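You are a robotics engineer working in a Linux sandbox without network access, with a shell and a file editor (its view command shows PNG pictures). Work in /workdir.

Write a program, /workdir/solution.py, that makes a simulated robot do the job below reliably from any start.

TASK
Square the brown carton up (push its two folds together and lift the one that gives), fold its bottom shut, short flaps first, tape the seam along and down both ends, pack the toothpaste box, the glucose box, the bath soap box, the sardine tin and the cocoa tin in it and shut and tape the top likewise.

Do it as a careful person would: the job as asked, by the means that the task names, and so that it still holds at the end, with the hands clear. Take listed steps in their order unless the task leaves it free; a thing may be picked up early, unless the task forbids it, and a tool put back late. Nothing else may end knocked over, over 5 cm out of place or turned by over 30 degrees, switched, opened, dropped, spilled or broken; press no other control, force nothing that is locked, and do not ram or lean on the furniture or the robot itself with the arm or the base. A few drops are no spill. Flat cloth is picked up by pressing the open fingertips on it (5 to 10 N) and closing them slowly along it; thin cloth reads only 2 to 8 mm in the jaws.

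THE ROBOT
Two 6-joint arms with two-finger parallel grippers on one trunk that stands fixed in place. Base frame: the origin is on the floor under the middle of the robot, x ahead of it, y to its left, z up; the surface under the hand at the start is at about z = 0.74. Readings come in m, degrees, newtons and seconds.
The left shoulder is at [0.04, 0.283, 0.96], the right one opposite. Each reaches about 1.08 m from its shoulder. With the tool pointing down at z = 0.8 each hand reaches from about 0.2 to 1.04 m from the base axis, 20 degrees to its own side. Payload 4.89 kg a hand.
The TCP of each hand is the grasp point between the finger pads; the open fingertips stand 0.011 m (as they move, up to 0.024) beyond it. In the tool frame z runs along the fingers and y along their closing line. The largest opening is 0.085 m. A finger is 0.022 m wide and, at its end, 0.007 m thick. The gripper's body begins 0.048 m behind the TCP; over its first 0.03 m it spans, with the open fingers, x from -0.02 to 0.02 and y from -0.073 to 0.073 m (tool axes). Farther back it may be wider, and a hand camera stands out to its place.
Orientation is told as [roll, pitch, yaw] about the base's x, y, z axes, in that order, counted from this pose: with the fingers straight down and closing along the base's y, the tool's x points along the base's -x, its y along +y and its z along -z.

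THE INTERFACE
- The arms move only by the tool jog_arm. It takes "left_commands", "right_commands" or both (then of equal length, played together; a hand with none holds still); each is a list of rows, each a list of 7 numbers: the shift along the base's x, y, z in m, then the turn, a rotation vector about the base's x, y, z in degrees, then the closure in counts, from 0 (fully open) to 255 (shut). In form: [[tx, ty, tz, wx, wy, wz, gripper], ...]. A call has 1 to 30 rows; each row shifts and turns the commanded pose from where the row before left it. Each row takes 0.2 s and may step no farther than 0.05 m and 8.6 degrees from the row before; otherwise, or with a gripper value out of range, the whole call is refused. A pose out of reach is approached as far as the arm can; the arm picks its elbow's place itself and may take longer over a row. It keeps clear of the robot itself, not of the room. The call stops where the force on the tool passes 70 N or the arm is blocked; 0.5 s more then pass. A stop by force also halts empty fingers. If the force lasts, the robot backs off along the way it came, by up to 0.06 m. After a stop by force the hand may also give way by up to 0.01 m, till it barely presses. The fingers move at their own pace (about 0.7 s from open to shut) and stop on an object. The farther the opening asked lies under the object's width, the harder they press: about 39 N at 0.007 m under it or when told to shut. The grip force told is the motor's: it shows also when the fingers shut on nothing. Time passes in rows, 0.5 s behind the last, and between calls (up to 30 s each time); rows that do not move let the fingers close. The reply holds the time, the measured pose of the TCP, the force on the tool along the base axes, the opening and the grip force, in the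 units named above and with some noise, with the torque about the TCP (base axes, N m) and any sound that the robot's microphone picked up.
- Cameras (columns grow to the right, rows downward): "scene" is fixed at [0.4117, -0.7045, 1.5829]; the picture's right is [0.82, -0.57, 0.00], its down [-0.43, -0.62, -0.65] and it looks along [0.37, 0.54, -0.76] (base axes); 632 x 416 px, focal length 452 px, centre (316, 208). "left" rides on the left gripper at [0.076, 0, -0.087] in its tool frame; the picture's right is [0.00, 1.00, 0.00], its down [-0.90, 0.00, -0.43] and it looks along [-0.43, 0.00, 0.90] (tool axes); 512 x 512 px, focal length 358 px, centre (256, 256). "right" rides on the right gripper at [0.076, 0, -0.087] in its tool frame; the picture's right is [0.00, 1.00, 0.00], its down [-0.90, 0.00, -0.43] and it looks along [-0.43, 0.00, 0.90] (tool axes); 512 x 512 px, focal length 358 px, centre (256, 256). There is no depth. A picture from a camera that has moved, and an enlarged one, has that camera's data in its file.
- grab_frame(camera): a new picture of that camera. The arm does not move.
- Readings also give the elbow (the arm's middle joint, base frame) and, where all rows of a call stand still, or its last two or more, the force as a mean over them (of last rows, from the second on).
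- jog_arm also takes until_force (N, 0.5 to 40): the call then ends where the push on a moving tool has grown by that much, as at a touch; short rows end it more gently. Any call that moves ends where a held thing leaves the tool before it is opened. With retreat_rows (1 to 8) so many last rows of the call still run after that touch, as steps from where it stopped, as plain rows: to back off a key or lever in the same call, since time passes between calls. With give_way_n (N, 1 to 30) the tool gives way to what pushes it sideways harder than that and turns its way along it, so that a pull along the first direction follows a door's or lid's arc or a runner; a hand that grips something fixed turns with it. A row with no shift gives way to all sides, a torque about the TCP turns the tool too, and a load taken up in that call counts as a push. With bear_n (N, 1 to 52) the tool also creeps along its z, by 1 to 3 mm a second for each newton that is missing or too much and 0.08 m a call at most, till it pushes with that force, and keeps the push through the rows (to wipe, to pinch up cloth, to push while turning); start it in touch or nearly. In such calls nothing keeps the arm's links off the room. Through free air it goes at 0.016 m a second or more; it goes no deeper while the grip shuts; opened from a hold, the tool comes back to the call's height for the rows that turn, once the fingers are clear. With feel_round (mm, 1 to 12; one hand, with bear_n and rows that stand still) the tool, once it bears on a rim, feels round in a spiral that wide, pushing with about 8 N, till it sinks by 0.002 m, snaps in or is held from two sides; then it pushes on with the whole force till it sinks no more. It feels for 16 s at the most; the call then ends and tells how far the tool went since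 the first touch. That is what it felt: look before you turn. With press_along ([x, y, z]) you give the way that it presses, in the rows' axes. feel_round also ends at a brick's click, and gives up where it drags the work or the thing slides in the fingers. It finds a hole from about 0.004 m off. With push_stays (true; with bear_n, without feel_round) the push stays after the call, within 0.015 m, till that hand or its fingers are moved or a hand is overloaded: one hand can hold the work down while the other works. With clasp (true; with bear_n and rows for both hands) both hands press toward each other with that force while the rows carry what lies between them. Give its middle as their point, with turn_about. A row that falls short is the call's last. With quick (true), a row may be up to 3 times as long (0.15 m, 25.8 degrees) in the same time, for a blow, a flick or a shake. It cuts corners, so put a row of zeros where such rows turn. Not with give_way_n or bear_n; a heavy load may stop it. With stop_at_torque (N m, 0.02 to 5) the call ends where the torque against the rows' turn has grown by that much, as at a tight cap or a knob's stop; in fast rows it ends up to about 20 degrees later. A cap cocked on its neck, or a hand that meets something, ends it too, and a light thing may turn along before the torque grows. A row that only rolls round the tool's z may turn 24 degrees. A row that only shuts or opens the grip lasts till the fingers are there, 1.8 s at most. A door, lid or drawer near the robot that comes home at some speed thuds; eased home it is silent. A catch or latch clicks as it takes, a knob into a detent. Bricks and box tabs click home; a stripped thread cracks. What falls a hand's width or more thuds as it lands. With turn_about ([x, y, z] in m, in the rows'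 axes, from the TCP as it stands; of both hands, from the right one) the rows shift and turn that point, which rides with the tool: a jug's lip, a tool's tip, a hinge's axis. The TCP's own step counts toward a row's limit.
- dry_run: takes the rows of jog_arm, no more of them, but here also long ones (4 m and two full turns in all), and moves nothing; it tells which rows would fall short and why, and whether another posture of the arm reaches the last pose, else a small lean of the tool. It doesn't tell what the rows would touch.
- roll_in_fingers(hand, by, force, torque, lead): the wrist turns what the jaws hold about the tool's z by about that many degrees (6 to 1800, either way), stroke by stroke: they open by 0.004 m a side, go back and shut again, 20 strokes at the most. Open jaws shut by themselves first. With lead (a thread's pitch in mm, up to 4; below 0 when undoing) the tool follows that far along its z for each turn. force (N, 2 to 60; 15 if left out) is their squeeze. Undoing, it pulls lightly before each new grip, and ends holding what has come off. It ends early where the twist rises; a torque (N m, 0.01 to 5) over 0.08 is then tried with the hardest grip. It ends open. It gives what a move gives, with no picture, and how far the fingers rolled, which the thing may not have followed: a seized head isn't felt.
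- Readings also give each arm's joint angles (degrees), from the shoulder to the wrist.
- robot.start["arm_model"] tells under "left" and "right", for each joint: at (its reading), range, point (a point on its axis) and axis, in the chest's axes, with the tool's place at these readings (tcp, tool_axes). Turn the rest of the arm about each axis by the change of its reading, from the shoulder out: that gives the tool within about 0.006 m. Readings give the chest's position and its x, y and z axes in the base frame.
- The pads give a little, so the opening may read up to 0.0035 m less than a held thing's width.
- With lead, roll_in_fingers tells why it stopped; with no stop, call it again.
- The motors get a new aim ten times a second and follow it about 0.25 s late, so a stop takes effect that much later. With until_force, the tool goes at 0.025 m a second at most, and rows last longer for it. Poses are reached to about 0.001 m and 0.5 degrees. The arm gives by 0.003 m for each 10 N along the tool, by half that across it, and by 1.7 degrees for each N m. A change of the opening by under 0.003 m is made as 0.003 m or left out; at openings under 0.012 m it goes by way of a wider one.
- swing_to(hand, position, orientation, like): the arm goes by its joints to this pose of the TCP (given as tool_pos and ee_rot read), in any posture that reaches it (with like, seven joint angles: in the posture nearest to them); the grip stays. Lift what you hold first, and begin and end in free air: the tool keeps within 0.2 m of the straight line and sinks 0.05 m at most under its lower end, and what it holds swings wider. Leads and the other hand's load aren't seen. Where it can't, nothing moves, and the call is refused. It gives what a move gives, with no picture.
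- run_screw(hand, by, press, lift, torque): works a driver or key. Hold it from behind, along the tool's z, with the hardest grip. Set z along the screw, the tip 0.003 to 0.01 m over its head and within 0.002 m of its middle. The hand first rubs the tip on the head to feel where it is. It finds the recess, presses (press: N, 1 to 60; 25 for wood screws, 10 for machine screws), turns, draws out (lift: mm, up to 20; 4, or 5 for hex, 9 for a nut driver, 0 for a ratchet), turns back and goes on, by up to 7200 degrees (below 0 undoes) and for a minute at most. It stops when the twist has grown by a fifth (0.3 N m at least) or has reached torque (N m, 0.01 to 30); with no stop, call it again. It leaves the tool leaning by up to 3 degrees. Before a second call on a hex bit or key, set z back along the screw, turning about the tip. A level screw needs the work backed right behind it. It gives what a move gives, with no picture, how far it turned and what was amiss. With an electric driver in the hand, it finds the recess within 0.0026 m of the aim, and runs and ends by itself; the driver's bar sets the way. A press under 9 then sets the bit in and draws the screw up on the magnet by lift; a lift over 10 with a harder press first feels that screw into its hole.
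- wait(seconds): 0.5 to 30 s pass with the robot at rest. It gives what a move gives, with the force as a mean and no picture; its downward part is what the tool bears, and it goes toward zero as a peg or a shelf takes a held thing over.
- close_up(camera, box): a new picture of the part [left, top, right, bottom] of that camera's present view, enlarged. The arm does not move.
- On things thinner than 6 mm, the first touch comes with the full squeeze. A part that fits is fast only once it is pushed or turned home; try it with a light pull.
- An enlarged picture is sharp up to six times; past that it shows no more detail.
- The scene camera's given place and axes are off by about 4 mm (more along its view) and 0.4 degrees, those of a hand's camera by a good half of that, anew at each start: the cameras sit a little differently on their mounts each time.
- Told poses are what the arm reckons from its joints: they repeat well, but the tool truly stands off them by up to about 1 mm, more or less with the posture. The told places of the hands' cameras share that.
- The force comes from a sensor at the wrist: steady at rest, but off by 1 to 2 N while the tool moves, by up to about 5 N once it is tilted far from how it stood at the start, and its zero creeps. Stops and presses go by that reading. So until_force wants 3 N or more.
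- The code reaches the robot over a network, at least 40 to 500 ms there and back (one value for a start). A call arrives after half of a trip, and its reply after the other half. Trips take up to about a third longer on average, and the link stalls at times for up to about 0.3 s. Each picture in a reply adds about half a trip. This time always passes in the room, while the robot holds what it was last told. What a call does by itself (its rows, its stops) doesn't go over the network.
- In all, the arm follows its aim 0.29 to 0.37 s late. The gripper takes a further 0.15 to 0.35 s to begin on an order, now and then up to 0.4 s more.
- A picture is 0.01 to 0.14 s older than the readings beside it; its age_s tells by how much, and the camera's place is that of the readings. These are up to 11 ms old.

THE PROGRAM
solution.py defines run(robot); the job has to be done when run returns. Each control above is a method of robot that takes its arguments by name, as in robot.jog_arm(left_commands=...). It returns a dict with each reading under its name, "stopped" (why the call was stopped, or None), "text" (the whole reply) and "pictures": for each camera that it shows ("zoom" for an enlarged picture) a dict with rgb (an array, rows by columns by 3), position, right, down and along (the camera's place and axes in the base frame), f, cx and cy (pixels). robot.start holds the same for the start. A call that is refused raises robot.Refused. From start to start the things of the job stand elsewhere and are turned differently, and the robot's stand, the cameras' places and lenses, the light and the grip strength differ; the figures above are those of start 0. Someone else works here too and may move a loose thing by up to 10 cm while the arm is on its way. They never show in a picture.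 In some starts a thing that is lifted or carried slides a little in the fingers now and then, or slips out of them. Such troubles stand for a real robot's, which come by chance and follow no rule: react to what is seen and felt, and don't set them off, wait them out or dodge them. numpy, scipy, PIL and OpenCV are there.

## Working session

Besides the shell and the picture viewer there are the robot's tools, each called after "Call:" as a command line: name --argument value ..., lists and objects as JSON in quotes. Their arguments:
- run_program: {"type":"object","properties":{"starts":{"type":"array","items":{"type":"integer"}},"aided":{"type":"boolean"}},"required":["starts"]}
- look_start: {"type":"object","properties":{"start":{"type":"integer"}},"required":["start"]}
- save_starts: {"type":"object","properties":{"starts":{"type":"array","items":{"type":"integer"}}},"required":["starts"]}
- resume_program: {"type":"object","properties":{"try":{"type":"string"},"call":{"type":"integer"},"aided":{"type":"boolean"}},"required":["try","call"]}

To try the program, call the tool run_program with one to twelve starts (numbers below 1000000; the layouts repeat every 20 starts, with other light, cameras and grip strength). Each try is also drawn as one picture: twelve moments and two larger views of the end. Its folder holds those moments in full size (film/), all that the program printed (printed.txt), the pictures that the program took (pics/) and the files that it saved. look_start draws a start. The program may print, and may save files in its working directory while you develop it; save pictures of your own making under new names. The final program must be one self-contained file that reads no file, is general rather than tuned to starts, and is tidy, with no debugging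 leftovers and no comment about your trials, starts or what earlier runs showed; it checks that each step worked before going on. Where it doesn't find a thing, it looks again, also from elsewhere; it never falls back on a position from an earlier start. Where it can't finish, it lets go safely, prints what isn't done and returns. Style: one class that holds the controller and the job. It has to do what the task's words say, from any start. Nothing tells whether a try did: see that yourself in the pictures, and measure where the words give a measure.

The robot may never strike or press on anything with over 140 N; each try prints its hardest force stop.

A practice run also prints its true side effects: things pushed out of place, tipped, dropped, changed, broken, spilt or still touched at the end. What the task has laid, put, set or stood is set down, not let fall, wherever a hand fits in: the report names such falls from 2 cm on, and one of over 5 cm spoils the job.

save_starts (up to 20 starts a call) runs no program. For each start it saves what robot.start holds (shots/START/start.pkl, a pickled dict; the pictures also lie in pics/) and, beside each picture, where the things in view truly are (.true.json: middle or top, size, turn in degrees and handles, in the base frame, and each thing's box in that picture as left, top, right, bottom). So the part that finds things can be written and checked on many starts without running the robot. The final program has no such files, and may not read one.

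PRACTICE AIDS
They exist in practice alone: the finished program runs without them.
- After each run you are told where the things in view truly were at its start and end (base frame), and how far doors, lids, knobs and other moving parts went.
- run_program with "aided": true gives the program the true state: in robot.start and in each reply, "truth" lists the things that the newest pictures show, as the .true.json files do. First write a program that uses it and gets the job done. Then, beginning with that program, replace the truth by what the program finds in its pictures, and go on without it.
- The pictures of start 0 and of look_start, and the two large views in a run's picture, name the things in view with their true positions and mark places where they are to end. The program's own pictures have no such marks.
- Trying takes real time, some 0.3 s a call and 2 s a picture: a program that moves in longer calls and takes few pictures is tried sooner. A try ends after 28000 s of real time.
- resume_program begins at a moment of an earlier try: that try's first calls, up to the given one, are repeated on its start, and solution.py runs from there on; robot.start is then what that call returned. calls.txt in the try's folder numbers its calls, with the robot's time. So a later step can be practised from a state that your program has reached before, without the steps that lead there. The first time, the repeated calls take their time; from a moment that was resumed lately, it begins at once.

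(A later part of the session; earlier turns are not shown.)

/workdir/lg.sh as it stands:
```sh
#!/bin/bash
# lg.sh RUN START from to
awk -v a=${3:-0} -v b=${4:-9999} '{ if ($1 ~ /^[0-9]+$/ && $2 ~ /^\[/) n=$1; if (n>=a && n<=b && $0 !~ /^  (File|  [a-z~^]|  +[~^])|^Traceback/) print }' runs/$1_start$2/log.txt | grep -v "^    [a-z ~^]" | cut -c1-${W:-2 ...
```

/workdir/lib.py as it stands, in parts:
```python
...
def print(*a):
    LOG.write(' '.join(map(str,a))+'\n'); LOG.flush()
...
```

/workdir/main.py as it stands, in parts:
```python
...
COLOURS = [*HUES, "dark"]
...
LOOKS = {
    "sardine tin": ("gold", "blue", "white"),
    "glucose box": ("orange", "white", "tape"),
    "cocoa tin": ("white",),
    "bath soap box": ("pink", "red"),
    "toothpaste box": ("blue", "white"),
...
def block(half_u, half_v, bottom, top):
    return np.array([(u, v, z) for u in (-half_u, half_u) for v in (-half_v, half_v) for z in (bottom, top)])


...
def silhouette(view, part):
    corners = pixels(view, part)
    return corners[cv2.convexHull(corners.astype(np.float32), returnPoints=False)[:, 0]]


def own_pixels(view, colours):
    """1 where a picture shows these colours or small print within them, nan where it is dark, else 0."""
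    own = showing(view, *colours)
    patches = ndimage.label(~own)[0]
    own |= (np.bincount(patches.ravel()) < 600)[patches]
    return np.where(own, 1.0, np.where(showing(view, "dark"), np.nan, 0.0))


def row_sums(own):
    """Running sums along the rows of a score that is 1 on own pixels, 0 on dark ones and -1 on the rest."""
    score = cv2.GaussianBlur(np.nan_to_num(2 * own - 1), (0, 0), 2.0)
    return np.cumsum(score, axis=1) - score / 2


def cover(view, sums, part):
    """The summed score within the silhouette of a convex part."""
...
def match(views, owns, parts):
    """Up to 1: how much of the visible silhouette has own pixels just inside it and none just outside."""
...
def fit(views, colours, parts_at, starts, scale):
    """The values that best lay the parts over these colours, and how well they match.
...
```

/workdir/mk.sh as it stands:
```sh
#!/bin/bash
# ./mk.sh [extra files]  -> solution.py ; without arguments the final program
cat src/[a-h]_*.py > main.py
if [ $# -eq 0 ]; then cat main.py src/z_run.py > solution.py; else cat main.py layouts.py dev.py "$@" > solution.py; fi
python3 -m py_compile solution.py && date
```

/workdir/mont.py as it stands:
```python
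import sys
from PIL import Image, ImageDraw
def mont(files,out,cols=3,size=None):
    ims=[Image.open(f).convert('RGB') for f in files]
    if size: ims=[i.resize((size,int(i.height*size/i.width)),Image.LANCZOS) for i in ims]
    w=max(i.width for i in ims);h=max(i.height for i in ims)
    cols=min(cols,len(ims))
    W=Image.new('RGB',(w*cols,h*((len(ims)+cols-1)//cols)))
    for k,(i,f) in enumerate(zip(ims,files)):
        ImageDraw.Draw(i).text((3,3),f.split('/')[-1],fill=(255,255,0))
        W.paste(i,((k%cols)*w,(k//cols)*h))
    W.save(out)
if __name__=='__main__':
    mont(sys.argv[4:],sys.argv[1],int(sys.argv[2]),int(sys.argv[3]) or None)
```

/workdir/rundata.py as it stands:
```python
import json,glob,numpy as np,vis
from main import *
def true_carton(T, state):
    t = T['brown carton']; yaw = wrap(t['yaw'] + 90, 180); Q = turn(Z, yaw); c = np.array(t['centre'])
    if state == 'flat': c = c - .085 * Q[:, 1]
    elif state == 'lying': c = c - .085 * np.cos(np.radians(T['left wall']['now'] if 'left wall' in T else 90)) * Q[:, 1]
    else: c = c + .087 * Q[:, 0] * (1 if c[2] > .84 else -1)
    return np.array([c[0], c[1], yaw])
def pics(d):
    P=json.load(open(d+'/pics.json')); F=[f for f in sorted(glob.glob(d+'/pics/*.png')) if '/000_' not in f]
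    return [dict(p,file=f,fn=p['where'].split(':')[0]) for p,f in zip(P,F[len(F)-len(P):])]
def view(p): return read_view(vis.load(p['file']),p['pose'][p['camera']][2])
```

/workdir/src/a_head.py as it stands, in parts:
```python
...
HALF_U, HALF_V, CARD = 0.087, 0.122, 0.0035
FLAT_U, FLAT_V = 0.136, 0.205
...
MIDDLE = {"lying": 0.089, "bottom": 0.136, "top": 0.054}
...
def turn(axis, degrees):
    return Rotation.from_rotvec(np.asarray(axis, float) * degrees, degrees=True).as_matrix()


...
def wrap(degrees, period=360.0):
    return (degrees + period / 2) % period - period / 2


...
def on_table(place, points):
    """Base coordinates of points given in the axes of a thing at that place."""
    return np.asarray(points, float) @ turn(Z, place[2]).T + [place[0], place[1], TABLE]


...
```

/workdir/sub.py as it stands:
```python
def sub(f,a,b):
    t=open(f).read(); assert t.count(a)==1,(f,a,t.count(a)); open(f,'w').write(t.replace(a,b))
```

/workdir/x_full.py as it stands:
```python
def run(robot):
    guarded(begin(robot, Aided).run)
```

View /workdir/tmp/m.png

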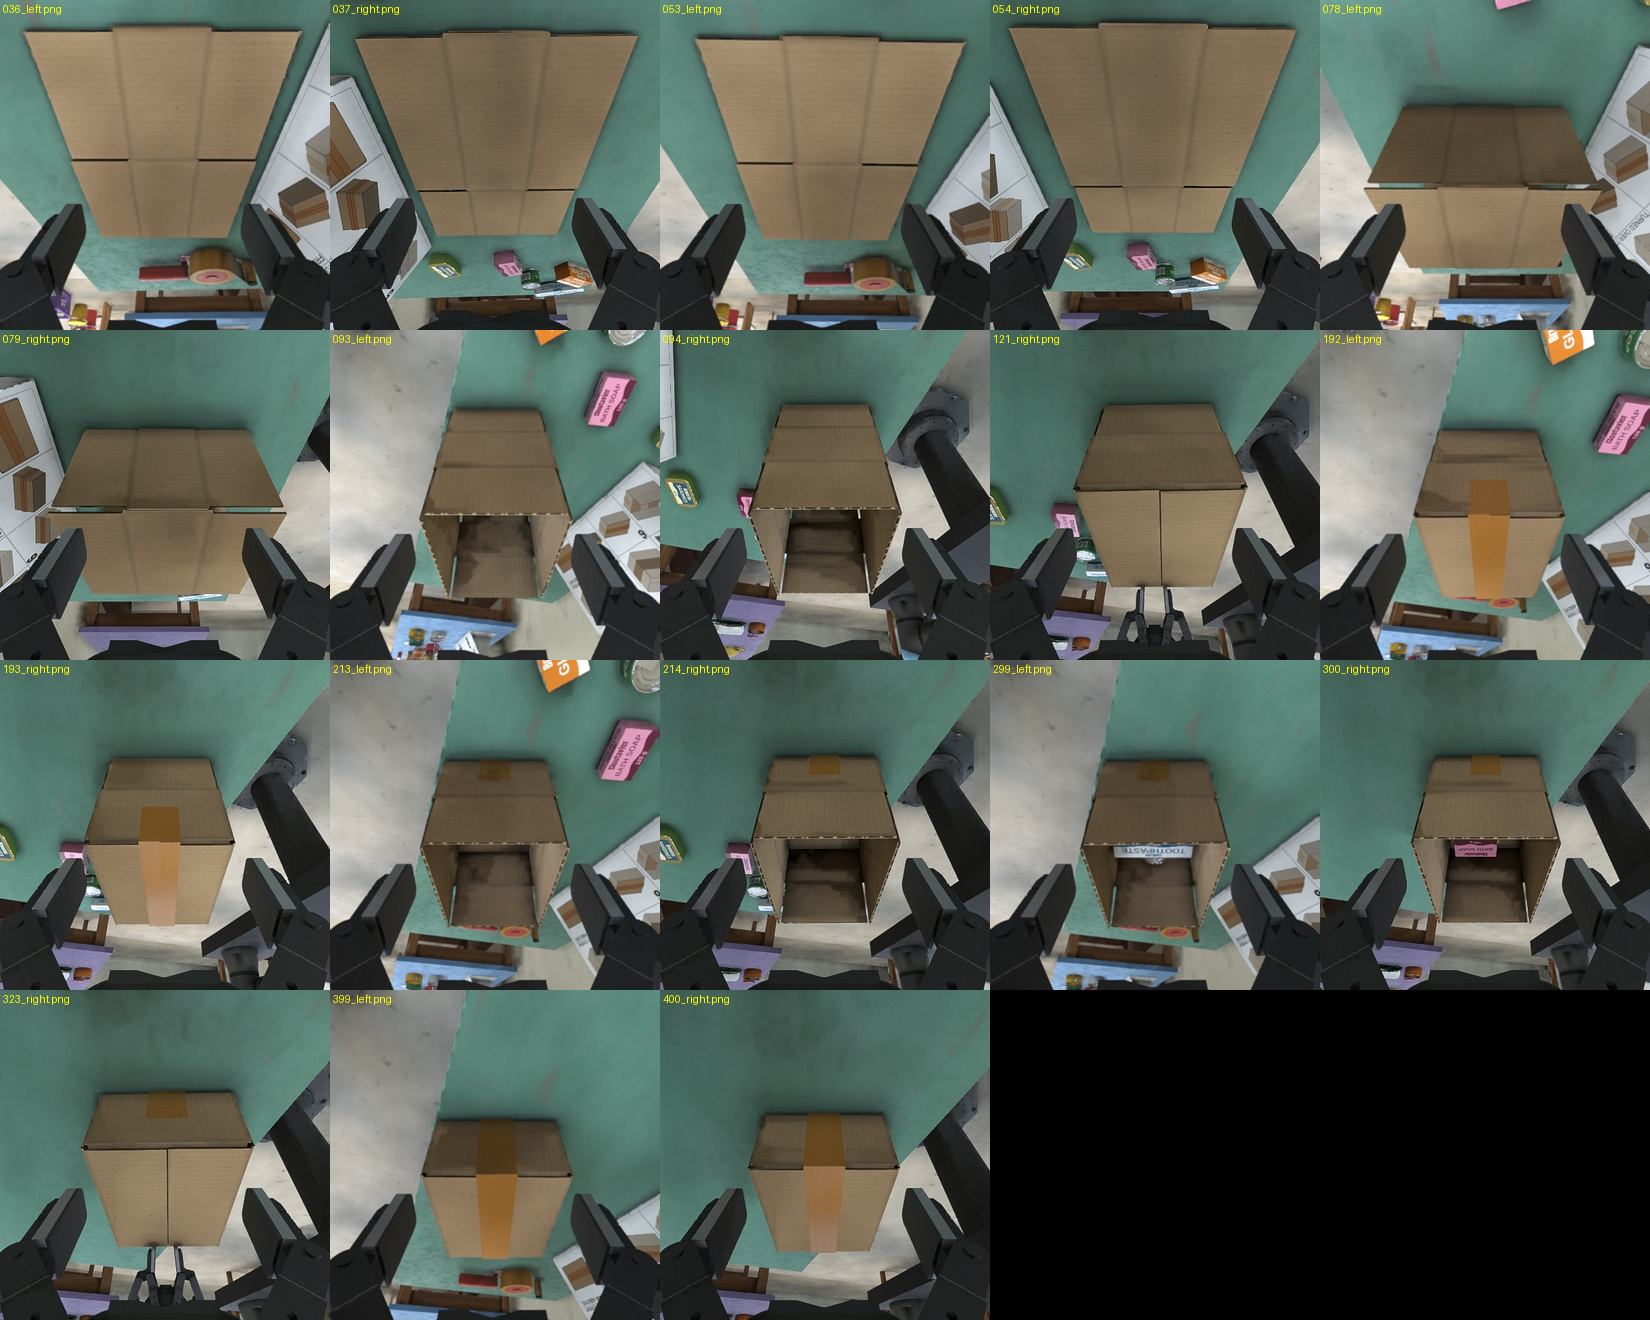

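```bash
cd /workdir && ./mk.sh x_full.py && cat > tmp/c1.py <<'EOF'
import sys; sys.path.insert(0,'.')
from rundata import *
import time, cv2
np.set_printoptions(precision=1,suppress=True,linewidth=200)
H={"bottom":0.273,"top":0.191}
def groups(d):
    P=pics('runs/'+d); out=[]; seq=['lying','bottom','taped','top','top','done']; k=0; i=0
    while i<len(P):
        p=P[i]
        if p['fn']=='find_flat': out.append(('flat',P[i:i+2])); i+=2
        elif p['fn']=='find_carton': out.append((seq[k],P[i:i+2])); k+=1; i+=2
        elif p['fn']=='find_shut_carton': out.append(('shut',[p])); i+=1
        elif p['fn']=='watch_carton': out.append(('watch',[p])); i+=1
        else: i+=1
    return out
def body(state,hinge,skew=0):
    if state=='flat': return block(FLAT_U,FLAT_V,0.002,0.011)
    if state=='lying':
        b=block(FLAT_U,HALF_V+CARD/2,0,2*HALF_U*np.cos(np.radians(skew))+CARD)
        b[:,1]+=(b[:,2]-MIDDLE['lying'])*np.tan(np.radians(skew)); return b
    h={'bottom':.273,'top':.191,'watch':.191,'taped':.189,'done':.106}.get(state) or hinge+CARD/2
    return block(HALF_U+CARD/2,HALF_V+CARD/2,0,h)
if __name__=='__main__':
  tiles=[]
  for d in sys.argv[1:]:
    for state,G in groups(d):
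        T={}
        for p in G: T.update({k:v for k,v in p['truth'].items()})
        if 'centre' not in T.get('brown carton',{}): print('no truth'); continue
        tr=true_carton(T,state); V=[view(p) for p in G]; t=time.process_time()
        g=np.array(G[0]['carton'])
        if state=='lying': val,q=fit(V,LOOKS['carton'],lambda p:[on_table(p,body(state,0,p[3]))],[[np.append(g,0)]],(.01,.01,4,4))
        else: val,q=fit(V,LOOKS['carton'],lambda p:[on_table(p,body(state,G[0]['hinge']))],[[g]],(.01,.01,4))
        e=(val[:2]-tr[:2])@turn(Z,tr[2])[:2,:2]*1000
        print(d,state,'err uv',e,'yaw %.1f'%wrap(val[2]-tr[2],180),'q %.2f'%q,val[3:],T.get('left wall',{}).get('now') if state=='lying' else '','t %.1f'%(time.process_time()-t),'guess off',(g[:2]-tr[:2])*1000)
EOF
OMP_NUM_THREADS=1 python3 tmp/c1.py 022_start0 022_start7 022_start9 022_start14 021_start2 021_start14
```

```text
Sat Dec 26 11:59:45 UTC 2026
022_start0 flat err uv [ 0.3 -2.2] yaw 0.3 q 0.59 []  t 0.1 guess off [ 1.9 -3.6]
022_start0 flat err uv [ 0.4 -1.1] yaw -0.1 q 0.59 []  t 0.1 guess off [-4.   4.6]
no truth
022_start0 bottom err uv [ 0.5 -3.3] yaw 0.2 q 0.36 []  t 0.1 guess off [-1.8  1.2]
022_start0 shut err uv [2.3 2.5] yaw -0.2 q 0.64 []  t 0.0 guess off [9.1 3.2]
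022_start0 taped err uv [-0.1 -4.9] yaw 0.8 q 0.57 []  t 0.0 guess off [-4. -3.]
022_start0 top err uv [ 0.2 -3.8] yaw -1.9 q 0.38 []  t 0.0 guess off [-0.2  0.8]
022_start0 watch err uv [9.5 5.2] yaw -5.6 q 0.54 []  t 0.0 guess off [0. 0.]
022_start0 watch err uv [0.1 5.4] yaw 0.6 q 0.49 []  t 0.0 guess off [0. 0.]
022_start0 watch err uv [-0.   5.2] yaw 0.6 q 0.49 []  t 0.0 guess off [0. 0.]
022_start0 watch err uv [0.1 5. ] yaw 0.6 q 0.49 []  t 0.0 guess off [0. 0.]
022_start0 watch err uv [0. 5.] yaw 0.6 q 0.47 []  t 0.0 guess off [0. 0.]
022_start0 top err uv [ 0.3 -3.5] yaw -1.7 q 0.37 []  t 0.0 guess off [0. 0.]
022_start0 shut err uv [1.7 3.6] yaw 0.1 q 0.50 []  t 0.0 guess off [3.5 2.4]
022_start0 done err uv [-0.3 -2.7] yaw 0.1 q 0.61 []  t 0.1 guess off [-1.  0.]
022_start7 flat err uv [-0.6 -2.3] yaw 0.3 q 0.76 []  t 0.1 guess off [-2.4 -4.1]
no truth
022_start7 bottom err uv [-1.  -4.8] yaw 1.1 q 0.74 []  t 0.0 guess off [0.2 0.2]
022_start7 shut err uv [ 0.5 -0.9] yaw -0.9 q 0.88 []  t 0.0 guess off [4.5 1.6]
022_start7 taped err uv [-0.3 -3.4] yaw 0.9 q 0.86 []  t 0.1 guess off [-3. -1.]
022_start7 top err uv [-0.2 -3.7] yaw 0.5 q 0.56 []  t 0.0 guess off [-1.2  1.8]
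022_start7 watch err uv [4.1 1.5] yaw -2.1 q 0.71 []  t 0.0 guess off [0. 0.]
022_start7 watch err uv [3.9 1.6] yaw -2.0 q 0.70 []  t 0.0 guess off [0. 0.]
022_start9 flat err uv [1.9 0.4] yaw 0.1 q 0.77 []  t 0.1 guess off [-0.6  0.8]
022_start9 flat err uv [1.2 0.9] yaw 0.5 q 0.69 []  t 0.1 guess off [-0.6 -3.2]
no truth
022_start9 bottom err uv [ 0.7 -1.7] yaw 1.1 q 0.61 []  t 0.0 guess off [0.2 1.2]
022_start9 shut err uv [1.6 2.9] yaw 0.4 q 0.72 []  t 0.0 guess off [ 4.5 -2.4]
022_start14 flat err uv [-0.2  0.3] yaw 0.4 q 0.77 []  t 0.1 guess off [-0.5  0.9]
022_start14 lying err uv [-0.  -1.3] yaw -0.5 q 0.75 [-0.9] 89.7 t 0.1 guess off [ 2.  10.6]
022_start14 bottom err uv [-0.3 -1.3] yaw -1.0 q 0.66 []  t 0.0 guess off [-0.8  1.2]
022_start14 shut err uv [-0.2  2.6] yaw -1.3 q 0.77 []  t 0.0 guess off [2.5 1.6]
022_start14 taped err uv [ 0.7 -0.9] yaw -0.7 q 0.79 []  t 0.0 guess off [-2.  0.]
022_start14 top err uv [ 2.2 -0.9] yaw 0.6 q 0.46 []  t 0.0 guess off [-0.2  0.8]
021_start2 flat err uv [1.4 0.1] yaw -0.2 q 0.79 []  t 0.1 guess off [0.1 0.5]
021_start2 lying err uv [ 0.5 -0.5] yaw 0.0 q 0.69 [-0.1] 90.4 t 0.1 guess off [-2.4  5. ]
021_start2 bottom err uv [ 1.9 -2.6] yaw -0.1 q 0.68 []  t 0.0 guess off [-0.8  0.2]
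021_start2 shut err uv [0.7 2.7] yaw 0.3 q 0.87 []  t 0.0 guess off [4.5 3.6]
021_start14 flat err uv [-0.3  0.1] yaw 0.5 q 0.78 []  t 0.1 guess off [-0.5  0.9]
021_start14 lying err uv [ 0.2 -1.1] yaw 0.8 q 0.77 [-1.] 89.7 t 0.1 guess off [-1.   3.6]
021_start14 bottom err uv [-0.2 -1.8] yaw -0.1 q 0.68 []  t 0.1 guess off [0.2 1.2]
```

```bash
cd /workdir && cat > tmp/c2.py <<'EOF'
import sys; sys.path.insert(0,'.'); sys.path.insert(0,'tmp')
from c1 import *
PAL={'table':(0,110,90),'white':(255,255,255),'card':(190,150,100),'tape':(255,200,0),'orange':(255,100,0),'pink':(255,130,220),'red':(220,0,0),'blue':(0,80,255),'gold':(150,150,0),'green':(0,220,0),'dark':(0,0,0)}
pal=np.array([PAL[c] for c in COLOURS],np.uint8)
tiles=[]
for d,want in [('022_start0',('bottom','top','flat'))]:
    seen=set()
    for state,G in groups(d):
        if state not in want or state in seen: continue
        seen.add(state)
        T={}
        for p in G: T.update(p['truth'])
        tr=true_carton(T,state)
        for p in G:
            v=view(p); im=pal[v['colours']].copy()
            h=silhouette(v,on_table(tr,body(state,p['hinge'])))
            cv2.polylines(im,[(h*16).astype(np.int32)],True,(255,0,255),1,cv2.LINE_AA,4); tiles.append(im)
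im=np.vstack([np.hstack(tiles[i:i+3]) for i in range(0,len(tiles),3)])
cv2.imwrite('tmp/m.png',im[...,::-1])
EOF
python3 tmp/c2.py
```

```text
(no output)
```

View /workdir/tmp/m.png

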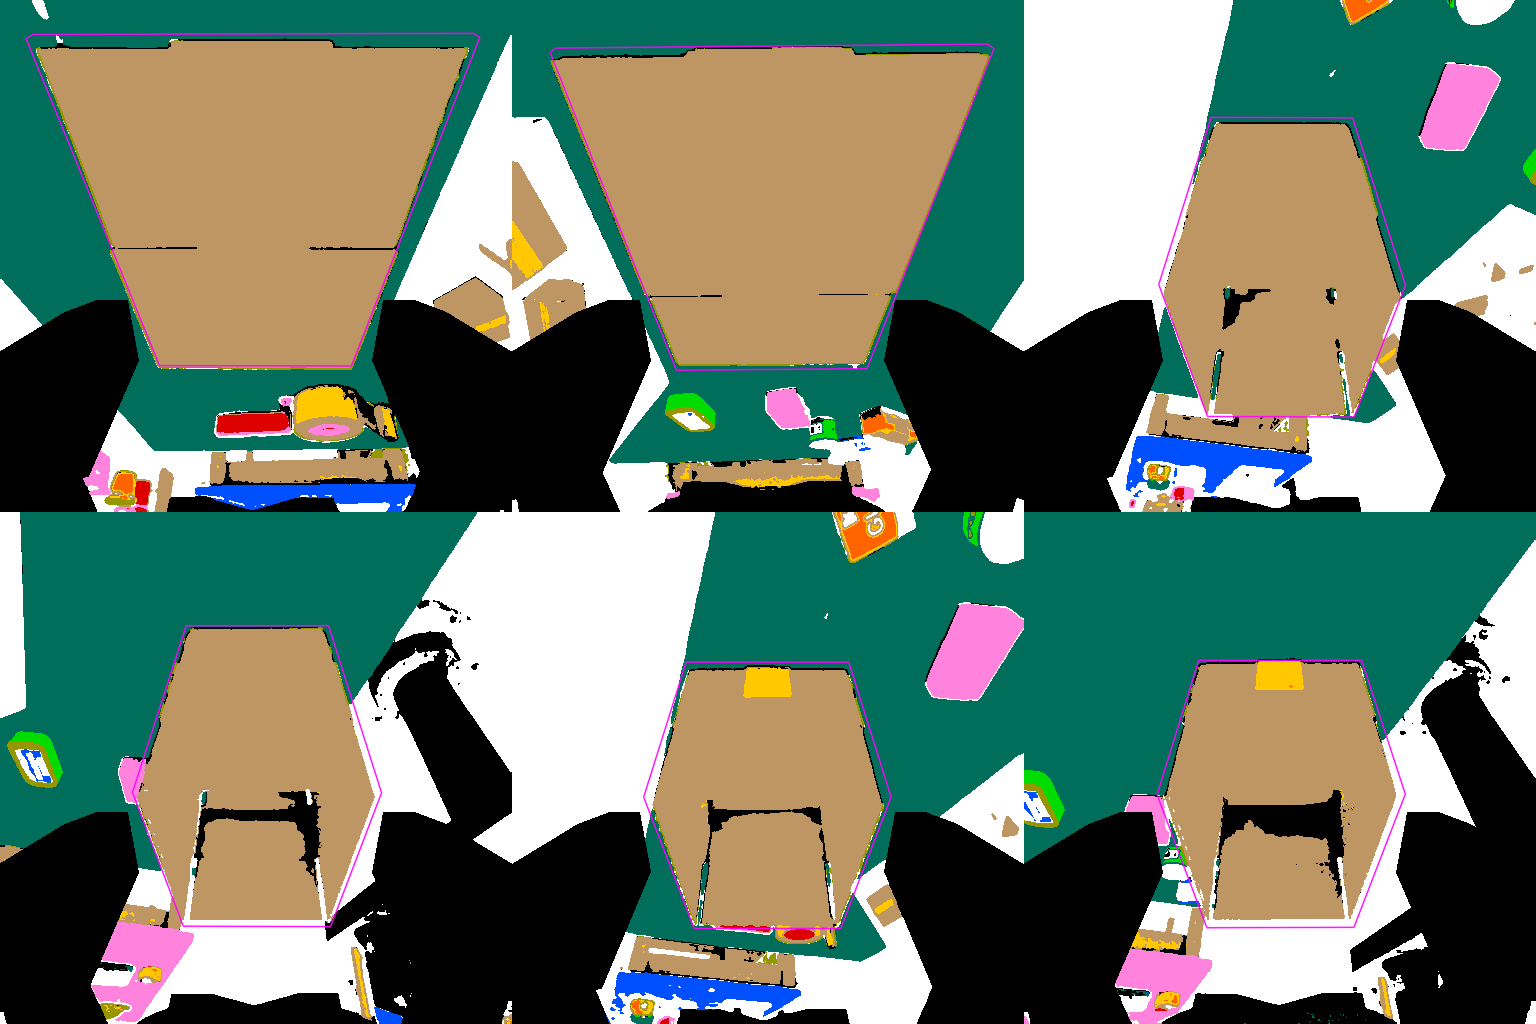

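```bash
cd /workdir && cat > tmp/c3.py <<'EOF'
import sys; sys.path.insert(0,'.'); sys.path.insert(0,'tmp')
from c1 import *
import main
from scipy import optimize
D={}
for d in '022_start0 022_start7 022_start9 022_start14 021_start2 021_start14'.split():
    for state,G in groups(d):
        T={}
        for p in G: T.update(p['truth'])
        if 'centre' not in T.get('brown carton',{}) or state=='watch': continue
        if state=='shut' and G[0]['hinge']<.15: state='shut_top'
        V=[view(p) for p in G]; O=[own_pixels(v,LOOKS['carton']) for v in V]
        D.setdefault(state,[]).append((true_carton(T,state),V,[main.row_sums(o) for o in O],O))
def standing(p,open_low,open_high):
    au,av,fu,fv,z0,zl,zs=p
    pts=[block(au,fv,z0,zl),block(fu,av,z0,zs)]
    return np.vstack(pts)
for state,z in dict(bottom=.273,top=.191,taped=.189,shut=.189,shut_top=.106,done=.106).items():
    def loss(p): return -sum(cover(v,s,on_table(tr,standing(p/1000,0,0))) for tr,V,S,O in D[state] for v,s in zip(V,S))
    x=np.array([88,123,84,119,1,z*1000,z*1000-4.])
    for _ in range(3): x=optimize.minimize(loss,x,method='Nelder-Mead',options=dict(initial_simplex=x+2*np.vstack([np.zeros(7),np.eye(7)]),xatol=.1,fatol=1)).x
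    print(state,len(D[state]),x,[round(match(V,O,[on_table(tr,standing(x/1000,0,0))]),2) for tr,V,S,O in D[state]])
def flat(p): return np.vstack([block(p[0],p[1],p[3],p[4]),block(.05,p[2],p[3],p[4])])+[0,p[5],0]
def loss(p): return -sum(cover(v,s,on_table(tr,flat(p/1000))) for tr,V,S,O in D['flat'] for v,s in zip(V,S))
x=np.array([136,200,205,2,9,0.])
for _ in range(3): x=optimize.minimize(loss,x,method='Nelder-Mead',options=dict(initial_simplex=x+2*np.vstack([np.zeros(6),np.eye(6)]),xatol=.1,fatol=1)).x
print('flat',x,[round(match(V,O,[on_table(tr,flat(x/1000))]),2) for tr,V,S,O in D['flat']])
def ly(p): return np.vstack([block(p[0],p[1],0,p[2]),block(p[3],p[4],0.004,p[5])])
def loss(p): return -sum(cover(v,s,on_table(tr,ly(p/1000))) for tr,V,S,O in D['lying'] for v,s in zip(V,S))
x=np.array([136,119,177,132,123,173.])
for _ in range(3): x=optimize.minimize(loss,x,method='Nelder-Mead',options=dict(initial_simplex=x+2*np.vstack([np.zeros(6),np.eye(6)]),xatol=.1,fatol=1)).x
print('lying',x,[round(match(V,O,[on_table(tr,ly(x/1000))]),2) for tr,V,S,O in D['lying']])
EOF
OMP_NUM_THREADS=1 python3 tmp/c3.py
```

```text
bottom 6 [ 89.7 124.8  77.6 111.6   8.7 268.8 269.2] [np.float64(0.91), np.float64(0.91), np.float64(0.92), np.float64(0.92), np.float64(0.9), np.float64(0.92)]
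top 4 [ 86.6 121.4  79.3 116.7   2.7 186.6 181.3] [np.float64(0.93), np.float64(0.93), np.float64(0.91), np.float64(0.96)]
taped 3 [ 87.6 169.4  62.4 117.6  87.5 186.6 169.8] [np.float64(0.93), np.float64(0.94), np.float64(0.99)]
shut 5 [ 88.9 124.2  74.6 117.6   1.5 184.  182.3] [np.float64(0.97), np.float64(0.97), np.float64(0.96), np.float64(1.0), np.float64(0.97)]
shut_top 1 [ 94.3 107.4  84.2 104.7 -23.9  86.1 104.5] [np.float64(1.0)]
done 1 [ 86.5 123.6  84.3 114.6   6.4 103.2 101.9] [np.float64(0.99)]
flat [135.6 198.3 202.4  -3.2   9.3  -0.4] [np.float64(0.87), np.float64(0.88), np.float64(0.79), np.float64(0.94), np.float64(0.87), np.float64(0.97), np.float64(0.91), np.float64(0.97)]
lying [134.9 111.8 177.7 132.7 122.4 160.3] [np.float64(0.98), np.float64(0.98), np.float64(0.98)]
```

```bash
cd /workdir && python3 - <<'EOF'
from sub import sub
sub('tmp/c1.py',"""    if state=='flat': return block(FLAT_U,FLAT_V,0.002,0.011)
    if state=='lying':
        b=block(FLAT_U,HALF_V+CARD/2,0,2*HALF_U*np.cos(np.radians(skew))+CARD)
        b[:,1]+=(b[:,2]-MIDDLE['lying'])*np.tan(np.radians(skew)); return b
    h={'bottom':.273,'top':.191,'watch':.191,'taped':.189,'done':.106}.get(state) or hinge+CARD/2
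    return block(HALF_U+CARD/2,HALF_V+CARD/2,0,h)""","""    if state=='flat': return np.vstack([block(FLAT_U,FLAT_V-.006,0,0.009),block(.05,FLAT_V-.002,0,.009)])
    if state=='lying':
        b=np.vstack([block(FLAT_U-.001,HALF_V-.006,0,.177),block(FLAT_U-.004,HALF_V+.0005,.006,.171)])
        b[:,1]+=(b[:,2]-MIDDLE['lying'])*np.tan(np.radians(skew)); return b
    h={'bottom':.270,'top':.187,'watch':.187,'taped':.186,'done':.103}.get(state) or hinge-.001
    return np.vstack([block(HALF_U+.0005,HALF_V-.006,0.002,h),block(HALF_U-.006,HALF_V+.0005,0.002,h-.003)])""")
EOF
OMP_NUM_THREADS=1 python3 tmp/c1.py 022_start0 022_start7 022_start9 022_start14 021_start2 021_start14 | cut -d't' -f1-9 | sed 's/t 0.. guess.*//'
```

```text
022_start0 flat err uv [ 0.7 -1.6] yaw 0.1 q 0.90 []  
022_start0 flat err uv [ 0.4 -1.1] yaw -0.1 q 0.90 []  
no truth
022_start0 bottom err uv [ 0.3 -1.9] yaw 0.2 q 0.90 []  
022_start0 shut err uv [ 2.1 -2.1] yaw -0.2 q 0.98 []  
022_start0 taped err uv [ 0.2 -3. ] yaw 0.7 q 0.92 []  
022_start0 top err uv [ 0.4 -3. ] yaw -0.0 q 0.94 []  
022_start0 watch err uv [ 1.1 -0.5] yaw -0.4 q 0.96 []  
022_start0 watch err uv [ 1.1 -0.3] yaw -0.4 q 0.95 []  
022_start0 watch err uv [ 0.9 -0.3] yaw -0.4 q 0.95 []  
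022_start0 watch err uv [ 1.1 -0.6] yaw -0.4 q 0.95 []  
022_start0 watch err uv [ 1.  -0.3] yaw -0.4 q 0.95 []  
022_start0 top err uv [ 0.6 -2.8] yaw 0.2 q 0.94 []  
022_start0 shut err uv [ 1.4 -0.8] yaw 0.1 q 1.00 []  
022_start0 done err uv [ 0.2 -2.4] yaw 0.5 q 0.97 []  
022_start7 flat err uv [-0.7 -2.5] yaw 0.1 q 0.90 []  
no truth
022_start7 bottom err uv [-1.  -3.9] yaw 1.0 q 0.91 []  
022_start7 shut err uv [ 0.2 -5. ] yaw -0.3 q 0.98 []  
022_start7 taped err uv [-0.3 -3. ] yaw 0.8 q 0.91 []  
022_start7 top err uv [-0.3 -3.7] yaw 0.5 q 0.94 []  
022_start7 watch err uv [ 1.8 -3.2] yaw -0.7 q 0.94 []  
022_start7 watch err uv [ 1.8 -3.1] yaw -0.7 q 0.93 []  
022_start9 flat err uv [1.3 0.7] yaw 0.3 q 0.98 []  
022_start9 flat err uv [1.2 1. ] yaw 0.3 q 0.97 []  
no truth
022_start9 bottom err uv [ 0.3 -0.5] yaw 0.6 q 0.91 []  
022_start9 shut err uv [ 1.8 -1.7] yaw -0.4 q 0.97 []  
022_start14 flat err uv [0.3 0.2] yaw 0.3 q 0.96 []  
022_start14 lying err uv [-0.  -1.2] yaw -0.4 q 0.98 [-0.6] 89.7 
022_start14 bottom err uv [-0.1 -0.6] yaw -0.4 q 0.90 []  
022_start14 shut err uv [-0.  -1.9] yaw -0.9 q 1.00 []  
022_start14 taped err uv [ 0.5 -0.9] yaw -0.4 q 0.95 []  
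022_start14 top err uv [ 1.3 -0.9] yaw -0.2 q 0.96 []  
021_start2 flat err uv [ 1.6 -0. ] yaw -0.2 q 0.94 []  
021_start2 lying err uv [ 1. -0.] yaw -0.2 q 0.98 [0.1] 90.4 
021_start2 bottom err uv [ 1.1 -1.7] yaw -0.4 q 0.90 []  
021_start2 shut err uv [ 1.2 -1.9] yaw -0.3 q 0.98 []  
021_start14 flat err uv [ 0.5 -0. ] yaw 0.1 q 0.97 []  
021_start14 lying err uv [ 0.1 -0.6] yaw 0.1 q 0.98 [-0.5] 89.7 
021_start14 bottom err uv [-0.  -0.8] yaw 0.2 q 0.90 []  
```

```bash
cd /workdir && W=250 ./lg.sh 022 14 150 175 | tail -14; echo; W=250 ./lg.sh 022 7 182 200 | tail -12; echo;  W=200 ./lg.sh 022 9 77 125; grep -h "thing\|survey" runs/022_*/log.txt runs/021_*/log.txt | grep "^  " | cut -c1-120 | head -50; nproc
```

```text
151 [253] third:1058 R(663,-513,1040) F(0.7,-0.4,0.8) w85  C(642,-201,792)y20t90 lbf=90
152 [256] approach_good:887 L(656,215,874) F(0.2,-0.5,1.1) w85  C(642,-201,792)y20t90 rbf=90
   thing sardine tin [  0.6545   0.2142 111.0314] (0,1,0) 1.00
154 [257] take_good:898 L(655,214,809) F(0.2,-0.6,0.6) w79  C(642,-201,792)y20t90 lbf=90
155 [260] take_good:899 L(655,215,766) F(1.0,-0.2,0.9) w79  C(642,-201,792)y20t90 lbf=90
156 [262] take_good:901 L(655,215,766) F(0.9,0.1,1.0) w56  C(642,-201,792)y20t90 lbf=90
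157 [263] take_good:904 L(654,215,826) F(1.0,-0.2,-0.7) w56  C(642,-201,792)y20t90 lbf=90
158 [265] pack:958 L(654,215,986) F(0.5,-0.8,-0.3) w45 STOP row 4 (left hand): the held thing left the tool; the commanded p ## heard: thud C(642,-201,792)y20t90 fbf=90
RuntimeError: stopped in row 4 (left hand): the held thing left the tool; the commanded pose is now the measured one


184 [365] lower_good:908 L(591,-250,786) F(-0.1,-0.1,-0.5) w50 STOP row 5 (left hand): the force on the tool changed by as much as w  bbf=90 C(643,-202,792)y20t90 fbf=90 lbf=90 rbf=90
185 [367] lower_good:911 L(590,-251,786) F(0.5,0.1,0.3) w58  bbf=90 C(643,-202,792)y20t90 fbf=90 lbf=90 rbf=90
186 [369] pack:964 L(591,-250,986) F(0.7,0.2,0.1) w58  C(643,-202,792)y20t90 fbf=90 rbf=90
187 [374] approach_good:887 L(472,67,891) F(0.6,-0.3,0.0) w84  C(643,-202,792)y20t90 lbf=90
   thing cocoa tin [   0.4661    0.067  -158.2532] (-1,-2,0) 0.92
189 [375] take_good:898 L(466,66,826) F(0.8,-0.5,0.2) w76  bbf=90 C(643,-202,792)y20t90 fbf=90 lbf=90
190 [378] take_good:899 L(466,67,780) F(0.3,-0.3,-0.1) w76  bbf=90 C(643,-202,792)y20t90 fbf=90 lbf=90
191 [380] take_good:901 L(466,67,781) F(0.1,0.1,-0.1) w54  bbf=90 C(643,-202,792)y20t90 fbf=90 lbf=90
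192 [382] take_good:904 L(466,67,840) F(0.7,0.1,-1.6) w54  C(643,-202,792)y20t90 fbf=90 lbf=90
193 [384] pack:958 L(466,68,986) F(0.2,0.1,-0.6) w43 STOP row 4 (left hand): the held thing left the tool; the commanded p ## heard: thud C(643,-202,792)y20t90 lbf=90 rbf=90
RuntimeError: stopped in row 4 (left hand): the held thing left the tool; the commanded pose is now the measured one


78 [144] take_gun:727 L(548,-93,952) F(0.2,1.0,17.0) w36 R(656,-527,1022) F(1.0,0.2,0.0) w60  bbf=90 C(504,-230,876)y21t90 fbf=90 lbf=90 rbf=90
79 [147] take_gun:727 L(548,-93,952) F(0.0,1.4,17.4) w36 R(658,-565,897) F(1.0,-0.3,0.3) w60  bbf=90 C(504,-230,876)y21t90 fbf=90 lbf=90 rbf=90
   thing tape gun [ 0.6926 -0.5312 22.9078] (2,1,1) 0.99
81 [148] take_gun:733 L(548,-93,952) F(-0.1,1.0,17.0) w36 R(660,-560,838) F(1.7,0.1,0.4) w60  bbf=90 C(504,-230,876)y21t90 fbf=90 lbf=90 rbf=90
82 [150] take_gun:734 L(548,-93,952) F(-0.2,1.0,16.9) w36 R(659,-561,768) F(1.0,-0.8,0.3) w60  bbf=90 C(504,-230,876)y21t90 fbf=90 lbf=90 rbf=90
83 [152] take_gun:735 L(548,-93,952) F(0.3,0.5,16.7) w36 R(660,-562,769) F(1.0,-1.9,3.1) w22 M0.36  bbf=90 C(504,-230,876)y21t90 fbf=90 lbf=90 rbf=90
84 [153] take_gun:738 L(548,-93,952) F(0.2,0.5,17.1) w36 R(659,-561,797) F(1.2,-0.3,-3.5) w22 M0.29  bbf=90 C(505,-230,876)y21t90 fbf=90 lbf=90 rbf=90
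86 [160] raise_gun:748 L(549,-93,952) F(0.1,1.4,17.3) w36 R(700,-584,1070) F(3.9,0.4,-3.4) w22 M0.62  bbf=90 C(505,-230,876)y21t90 fbf=90 lbf=90 rbf=90
87 [162] raise_gun:748 L(549,-93,952) F(-0.2,1.3,17.4) w36 R(703,-503,955) F(3.9,0.6,-3.2) w22 M0.63  bbf=90 C(505,-230,876)y21t90 fbf=90 lbf=90 rbf=90
89 [164] tape_seam:792 L(549,-93,952) F(0.4,0.6,16.9) w36 R(696,-485,956) F(3.9,0.1,-3.8) w22 M0.55  bbf=90 C(505,-230,876)y21t90 fbf=90 lbf=90 rbf=90
90 [164] press:427 L(549,-93,952) F(-0.2,1.3,16.7) w36 R(695,-483,956) F(4.0,0.5,-2.9) w22 M0.65  bbf=90 C(505,-230,876)y21t90 fbf=90 lbf=90 rbf=90
91 [166] press:427 L(549,-93,952) F(0.1,0.9,16.8) w36 R(694,-481,956) F(4.0,-0.6,-3.1) w22 M0.66  bbf=90 C(505,-230,876)y21t90 fbf=90 lbf=90 rbf=90
92 [166] press:427 L(549,-93,952) F(-0.2,1.2,17.0) w36 R(694,-480,955) F(5.5,-4.5,-2.7) w22 M0.77  bbf=90 C(505,-230,876)y21t90 fbf=90 lbf=90 rbf=90
93 [168] press:427 L(549,-93,952) F(0.0,1.0,17.0) w36 R(694,-479,955) F(5.6,-4.3,-2.9) w22 M0.76  bbf=90 C(505,-230,876)y21t90 fbf=90 lbf=90 rbf=90
94 [168] press:427 L(548,-93,952) F(-0.2,1.6,17.3) w36 R(693,-479,956) F(5.9,-5.0,-2.6) w22 M0.83  bbf=90 C(505,-230,877)y21t90 fbf=90 lbf=90 rbf=90
95 [170] press:427 L(548,-93,952) F(-0.7,2.3,17.3) w36 R(693,-478,956) F(7.2,-7.0,-2.3) w22 M1.01  bbf=90 C(505,-230,877)y21t90 fbf=90 lbf=90 rbf=90
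96 [171] roll:766 L(548,-93,952) F(-0.6,3.2,17.1) w36 R(693,-478,969) F(5.9,-5.4,-3.8) w22 M0.98  bbf=90 C(505,-230,877)y21t90 fbf=90 lbf=90 rbf=90
97 [172] roll:766 L(548,-92,952) F(-1.1,3.7,17.1) w36 R(693,-477,983) F(5.9,-5.4,-3.9) w22 M1.02  bbf=90 C(505,-229,877)y21t90 fbf=90 lbf=90 rbf=90
98 [173] roll:766 L(548,-92,952) F(-1.0,3.8,17.5) w36 R(693,-477,997) F(5.5,-4.8,-4.1) w22 M0.99  bbf=90 C(505,-229,877)y21t90 fbf=90 lbf=90 rbf=90
99 [175] roll:766 L(548,-92,952) F(-1.8,5.2,17.9) w36 R(692,-476,1011) F(5.6,-5.7,-4.3) w22 M1.08  bbf=90 C(505,-229,877)y21t90 fbf=90 lbf=90 rbf=90
100 [179] tape_seam:798 L(548,-93,952) F(0.7,0.7,17.3) w36 R(614,-270,1121) F(2.9,-0.2,-5.9) w22 M0.20  bbf=90 C(505,-230,876)y21t90 fbf=90 lbf=90 rbf=90
101 [180] tape_seam:801 L(548,-93,952) F(-0.1,1.1,17.2) w36 R(611,-264,1121) F(2.2,-0.5,-4.4) w22 M0.19  bbf=90 C(505,-230,876)y21t90 fbf=90 lbf=90 rbf=90
102 [181] press:427 L(548,-93,952) F(0.8,0.8,17.3) w36 R(611,-264,1120) F(2.1,-0.3,1.1) w22 M0.25  bbf=90 C(505,-230,876)y21t90 fbf=90 lbf=90 rbf=90
103 [182] press:427 L(548,-93,952) F(0.5,1.1,17.1) w36 R(612,-264,1120) F(2.8,-1.7,0.6) w22 M0.43  bbf=90 C(505,-230,876)y21t90 fbf=90 lbf=90 rbf=90
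104 [183] press:427 L(548,-93,952) F(0.3,1.1,16.9) w36 R(612,-265,1118) F(3.6,-2.4,1.1) w22 M0.62  bbf=90 C(505,-230,876)y21t90 fbf=90 lbf=90 rbf=90
105 [184] press:427 L(548,-93,952) F(0.3,0.8,16.9) w36 R(612,-265,1117) F(3.7,-3.5,0.4) w22 M0.82  bbf=90 C(505,-230,876)y21t90 fbf=90 lbf=90 rbf=90
106 [185] press:427 L(548,-93,952) F(0.4,1.1,17.5) w36 R(612,-265,1117) F(3.9,-3.5,0.3) w22 M0.82  bbf=90 C(505,-230,876)y21t90 fbf=90 lbf=90 rbf=90
107 [186] press:427 L(548,-93,952) F(0.2,1.0,17.6) w36 R(612,-265,1115) F(4.1,-4.2,-0.5) w22 M0.94  bbf=90 C(505,-230,876)y21t90 fbf=90 lbf=90 rbf=90
108 [187] press:427 L(548,-93,952) F(0.6,1.0,17.1) w36 R(612,-266,1114) F(4.5,-4.5,-1.1) w22 M0.99  bbf=90 C(505,-230,876)y21t90 fbf=90 lbf=90 rbf=90
109 [188] press:427 L(548,-93,952) F(0.5,1.1,17.3) w36 R(612,-265,1113) F(4.2,-4.8,-0.5) w22 M1.12  bbf=90 C(505,-230,876)y21t90 fbf=90 lbf=90 rbf=90
110 [189] press:427 L(548,-93,952) F(0.5,1.0,17.0) w36 R(611,-266,1112) F(4.3,-4.6,1.4) w22 M1.12  bbf=90 C(505,-230,876)y21t90 fbf=90 lbf=90 rbf=90
111 [190] press:427 L(548,-93,952) F(0.5,1.1,17.0) w36 R(611,-266,1112) F(3.4,-4.3,2.6) w22 M1.13  bbf=90 C(505,-230,876)y21t90 fbf=90 lbf=90 rbf=90
112 [192] roll:766 L(548,-93,952) F(0.9,1.1,16.8) w36 R(604,-246,1112) F(4.6,-5.8,1.4) w24 M1.42  bbf=90 C(505,-230,876)y21t90 fbf=90 lbf=90 rbf=90
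113 [193] roll:766 L(548,-93,952) F(1.1,0.8,17.1) w36 R(593,-219,1113) F(3.1,-2.3,6.8) w24 M1.15  bbf=90 C(505,-230,876)y21t90 fbf=90 lbf=90 rbf=90
114 [194] roll:766 L(548,-93,952) F(1.0,1.3,17.0) w36 R(584,-194,1114) F(3.1,-1.9,5.4) w24 M1.07  bbf=90 C(505,-230,876)y21t90 fbf=90 lbf=90 rbf=90
115 [196] roll:766 L(548,-93,952) F(0.7,0.8,16.9) w36 R(574,-168,1115) F(2.7,-1.6,4.3) w24 M0.84  bbf=90 C(505,-230,876)y21t90 fbf=90 lbf=90 rbf=90
116 [200] corner_hold:777 L(626,-98,958) F(0.2,0.4,0.7) w0 R(575,-168,1115) F(2.5,-0.8,5.4) w24 M0.83  bbf=90 C(505,-229,876)y21t90 fbf=53 lbf=90 rbf=90
117 [201] press:427 L(626,-98,955) F(0.0,0.1,3.6) w0 R(575,-168,1115) F(2.7,-0.4,5.0) w24 M0.87  bbf=90 C(505,-229,876)y21t90 fbf=53 lbf=90 rbf=90
118 [202] press:427 L(627,-98,954) F(-1.1,2.0,12.3) w0 R(575,-168,1115) F(3.1,-1.1,4.8) w24 M0.88  bbf=90 C(505,-229,876)y21t90 fbf=53 lbf=90 rbf=90
119 [203] press:427 L(627,-98,954) F(-2.0,3.2,17.5) w0 R(574,-167,1115) F(3.3,-1.0,4.8) w24 M0.87  bbf=90 C(505,-229,876)y21t90 fbf=53 lbf=90 rbf=90
120 [204] press:427 L(627,-98,954) F(-1.9,3.0,19.9) w0 R(574,-167,1115) F(3.5,-1.2,4.1) w24 M0.89  bbf=90 C(505,-229,876)y21t90 fbf=53 lbf=90 rbf=90
121 [205] roll:766 L(627,-98,954) F(-1.6,3.2,19.9) w0 R(564,-143,1115) F(2.9,-1.4,4.2) w24 M0.84  bbf=90 C(505,-229,876)y21t90 fbf=53 lbf=90 rbf=90
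122 [206] roll:766 L(627,-98,954) F(-1.8,2.8,20.1) w0 R(554,-117,1115) F(3.6,-1.4,4.2) w24 M0.79  bbf=90 C(505,-229,876)y21t90 fbf=53 lbf=90 rbf=90
123 [208] roll:766 L(627,-98,954) F(-1.6,3.0,19.8) w0 R(545,-92,1115) F(3.2,-1.8,2.7) w24 M0.80  bbf=90 C(505,-229,876)y21t90 fbf=53 lbf=90 rbf=90
124 [209] roll:766 L(627,-98,954) F(-1.1,2.9,20.0) w0 R(534,-67,1115) F(2.5,-2.5,3.6) w24 M0.90  bbf=90 C(506,-229,876)y21t90 fbf=53 lbf=90 rbf=90
125 [211] roll:766 L(628,-97,954) F(-0.3,4.2,19.4) w0 R(525,-43,1114) F(2.8,-6.2,1.2) w25 M0.76  bbf=90 btf=2 C(506,-228,876)y21t90 fbf=53 lbf=90 rbf=90
   survey 0.5050000000000003 0.39500000000000135 flat [ 0.792  -0.2864 -4.2849] tape?0.97 sard(4,-3,1)1.00 gluc(7,-1,-2)
   thing bath soap box [  0.7571   0.024  104.4383] (1,2,0) 1.00
   thing cocoa tin [   0.5818   -0.0708 -169.2069] (-0,-4,0) 1.00
   thing tape gun [ 0.8495 -0.6304  4.5017] (3,-1,1) 0.99
   thing sardine tin [  0.9562   0.0651 103.0219] (4,-3,0) 1.00
   thing sardine tin [  0.842    0.1433 102.7473] (1,2,-0) 1.00
   thing glucose box [  0.6074   0.1428 -42.3737] (3,-3,-0) 0.96
   thing cocoa tin [   0.7249    0.1603 -158.7891] (1,-3,0) 1.00
   thing bath soap box [  0.785    0.0598 104.3693] (1,2,0) 1.00
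   thing toothpaste box [   0.635     0.2649 -162.5524] (4,-0,0) 1.00
   thing tape gun [ 0.8531 -0.6278  4.9377] (2,-2,1) 0.99
   survey 0.4100000000000002 0.40000000000000124 flat [  0.5644  -0.2469 -12.6129] tape?1.00 sard(2,2,-0)1.00 gluc(1,1,0
   thing tape gun [ 0.7429 -0.6306 33.3459] (2,-1,0) 0.99
   thing sardine tin [  0.6545   0.2142 111.0314] (0,1,0) 1.00
   survey 0.4100000000000002 0.29500000000000126 flat [ 0.6076 -0.3541 -0.6379] tape?0.95 sard(2,-4,-0)1.00 gluc(4,-4,-2
   thing glucose box [ 0.564  -0.0324 63.309 ] (3,1,0) 0.96
   thing tape gun [ 0.6249 -0.701  10.5743] (1,0,1) 0.99
   thing sardine tin [  0.6731   0.138  -61.9215] (0,-3,0) 1.00
   thing glucose box [ 0.5715  0.039  63.0434] (3,1,0) 0.98
   thing cocoa tin [   0.4661    0.067  -158.2532] (-1,-2,0) 0.92
   survey 0.46000000000000024 0.4500000000000013 flat [ 0.5787 -0.2011  8.9575] tape(-1,-2,1)0.95 sard(2,2,0)1.00 gluc(2
   thing tape gun [ 0.6926 -0.5312 22.9078] (2,1,1) 0.99
   survey 0.5100000000000002 0.39500000000000135 flat [ 0.7921 -0.2863 -4.296 ] tape?0.96 sard(4,-3,0)1.00 gluc(8,-1,-2)
   thing bath soap box [  0.7571   0.024  104.3904] (1,2,0) 1.00
   thing cocoa tin [  0.5821  -0.0706 101.1096] (0,-4,0) 1.00
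   survey 0.4100000000000002 0.40000000000000124 flat [  0.5644  -0.2469 -12.6307] tape?0.99 sard(2,2,-0)1.00 gluc(1,1,0
   survey 0.36000000000000015 0.30000000000000115 flat [ 0.5217 -0.3449 -6.7992] tape(-2,-2,0)0.96 sard(-0,2,0)1.00 gluc
   thing cocoa tin [  0.586   -0.064  -39.1287] (1,1,0) 1.00
   thing bath soap box [  0.5017  -0.0703 -81.7533] (-0,-0,0) 1.00
   thing glucose box [  0.6886  -0.084  -41.1771] (2,1,-0) 0.99
   thing tape gun [ 0.613  -0.7338 11.626 ] (2,-2,1) 0.99
   survey 0.4050000000000002 0.29500000000000126 flat [ 0.6077 -0.3542 -0.528 ] tape?0.93 sard(2,-4,-0)1.00 gluc(4,-4,-1
   thing glucose box [ 0.5638 -0.0325 63.149 ] (3,1,0) 0.96
2
```

```bash
cd /workdir && python3 -c "
from rundata import *
import mont
F=[]
for d in ['022_start0','022_start9']:
    P=pics('runs/'+d)
    F+=[p['file'] for p in P if p['fn'] in('find_gun','note_gun','check_gun')][:3]
P=pics('runs/022_start0')
F+=[p['file'] for p in P if p['fn'] in('slide_in_hand','watch_carton')][:9][1::2]
F+=[p['file'] for p in P if p['fn'] in('slide_in_hand','watch_carton')][-2:]
mont.mont(F,'tmp/m.png',4,360)
"
```

```text
(no output)
```

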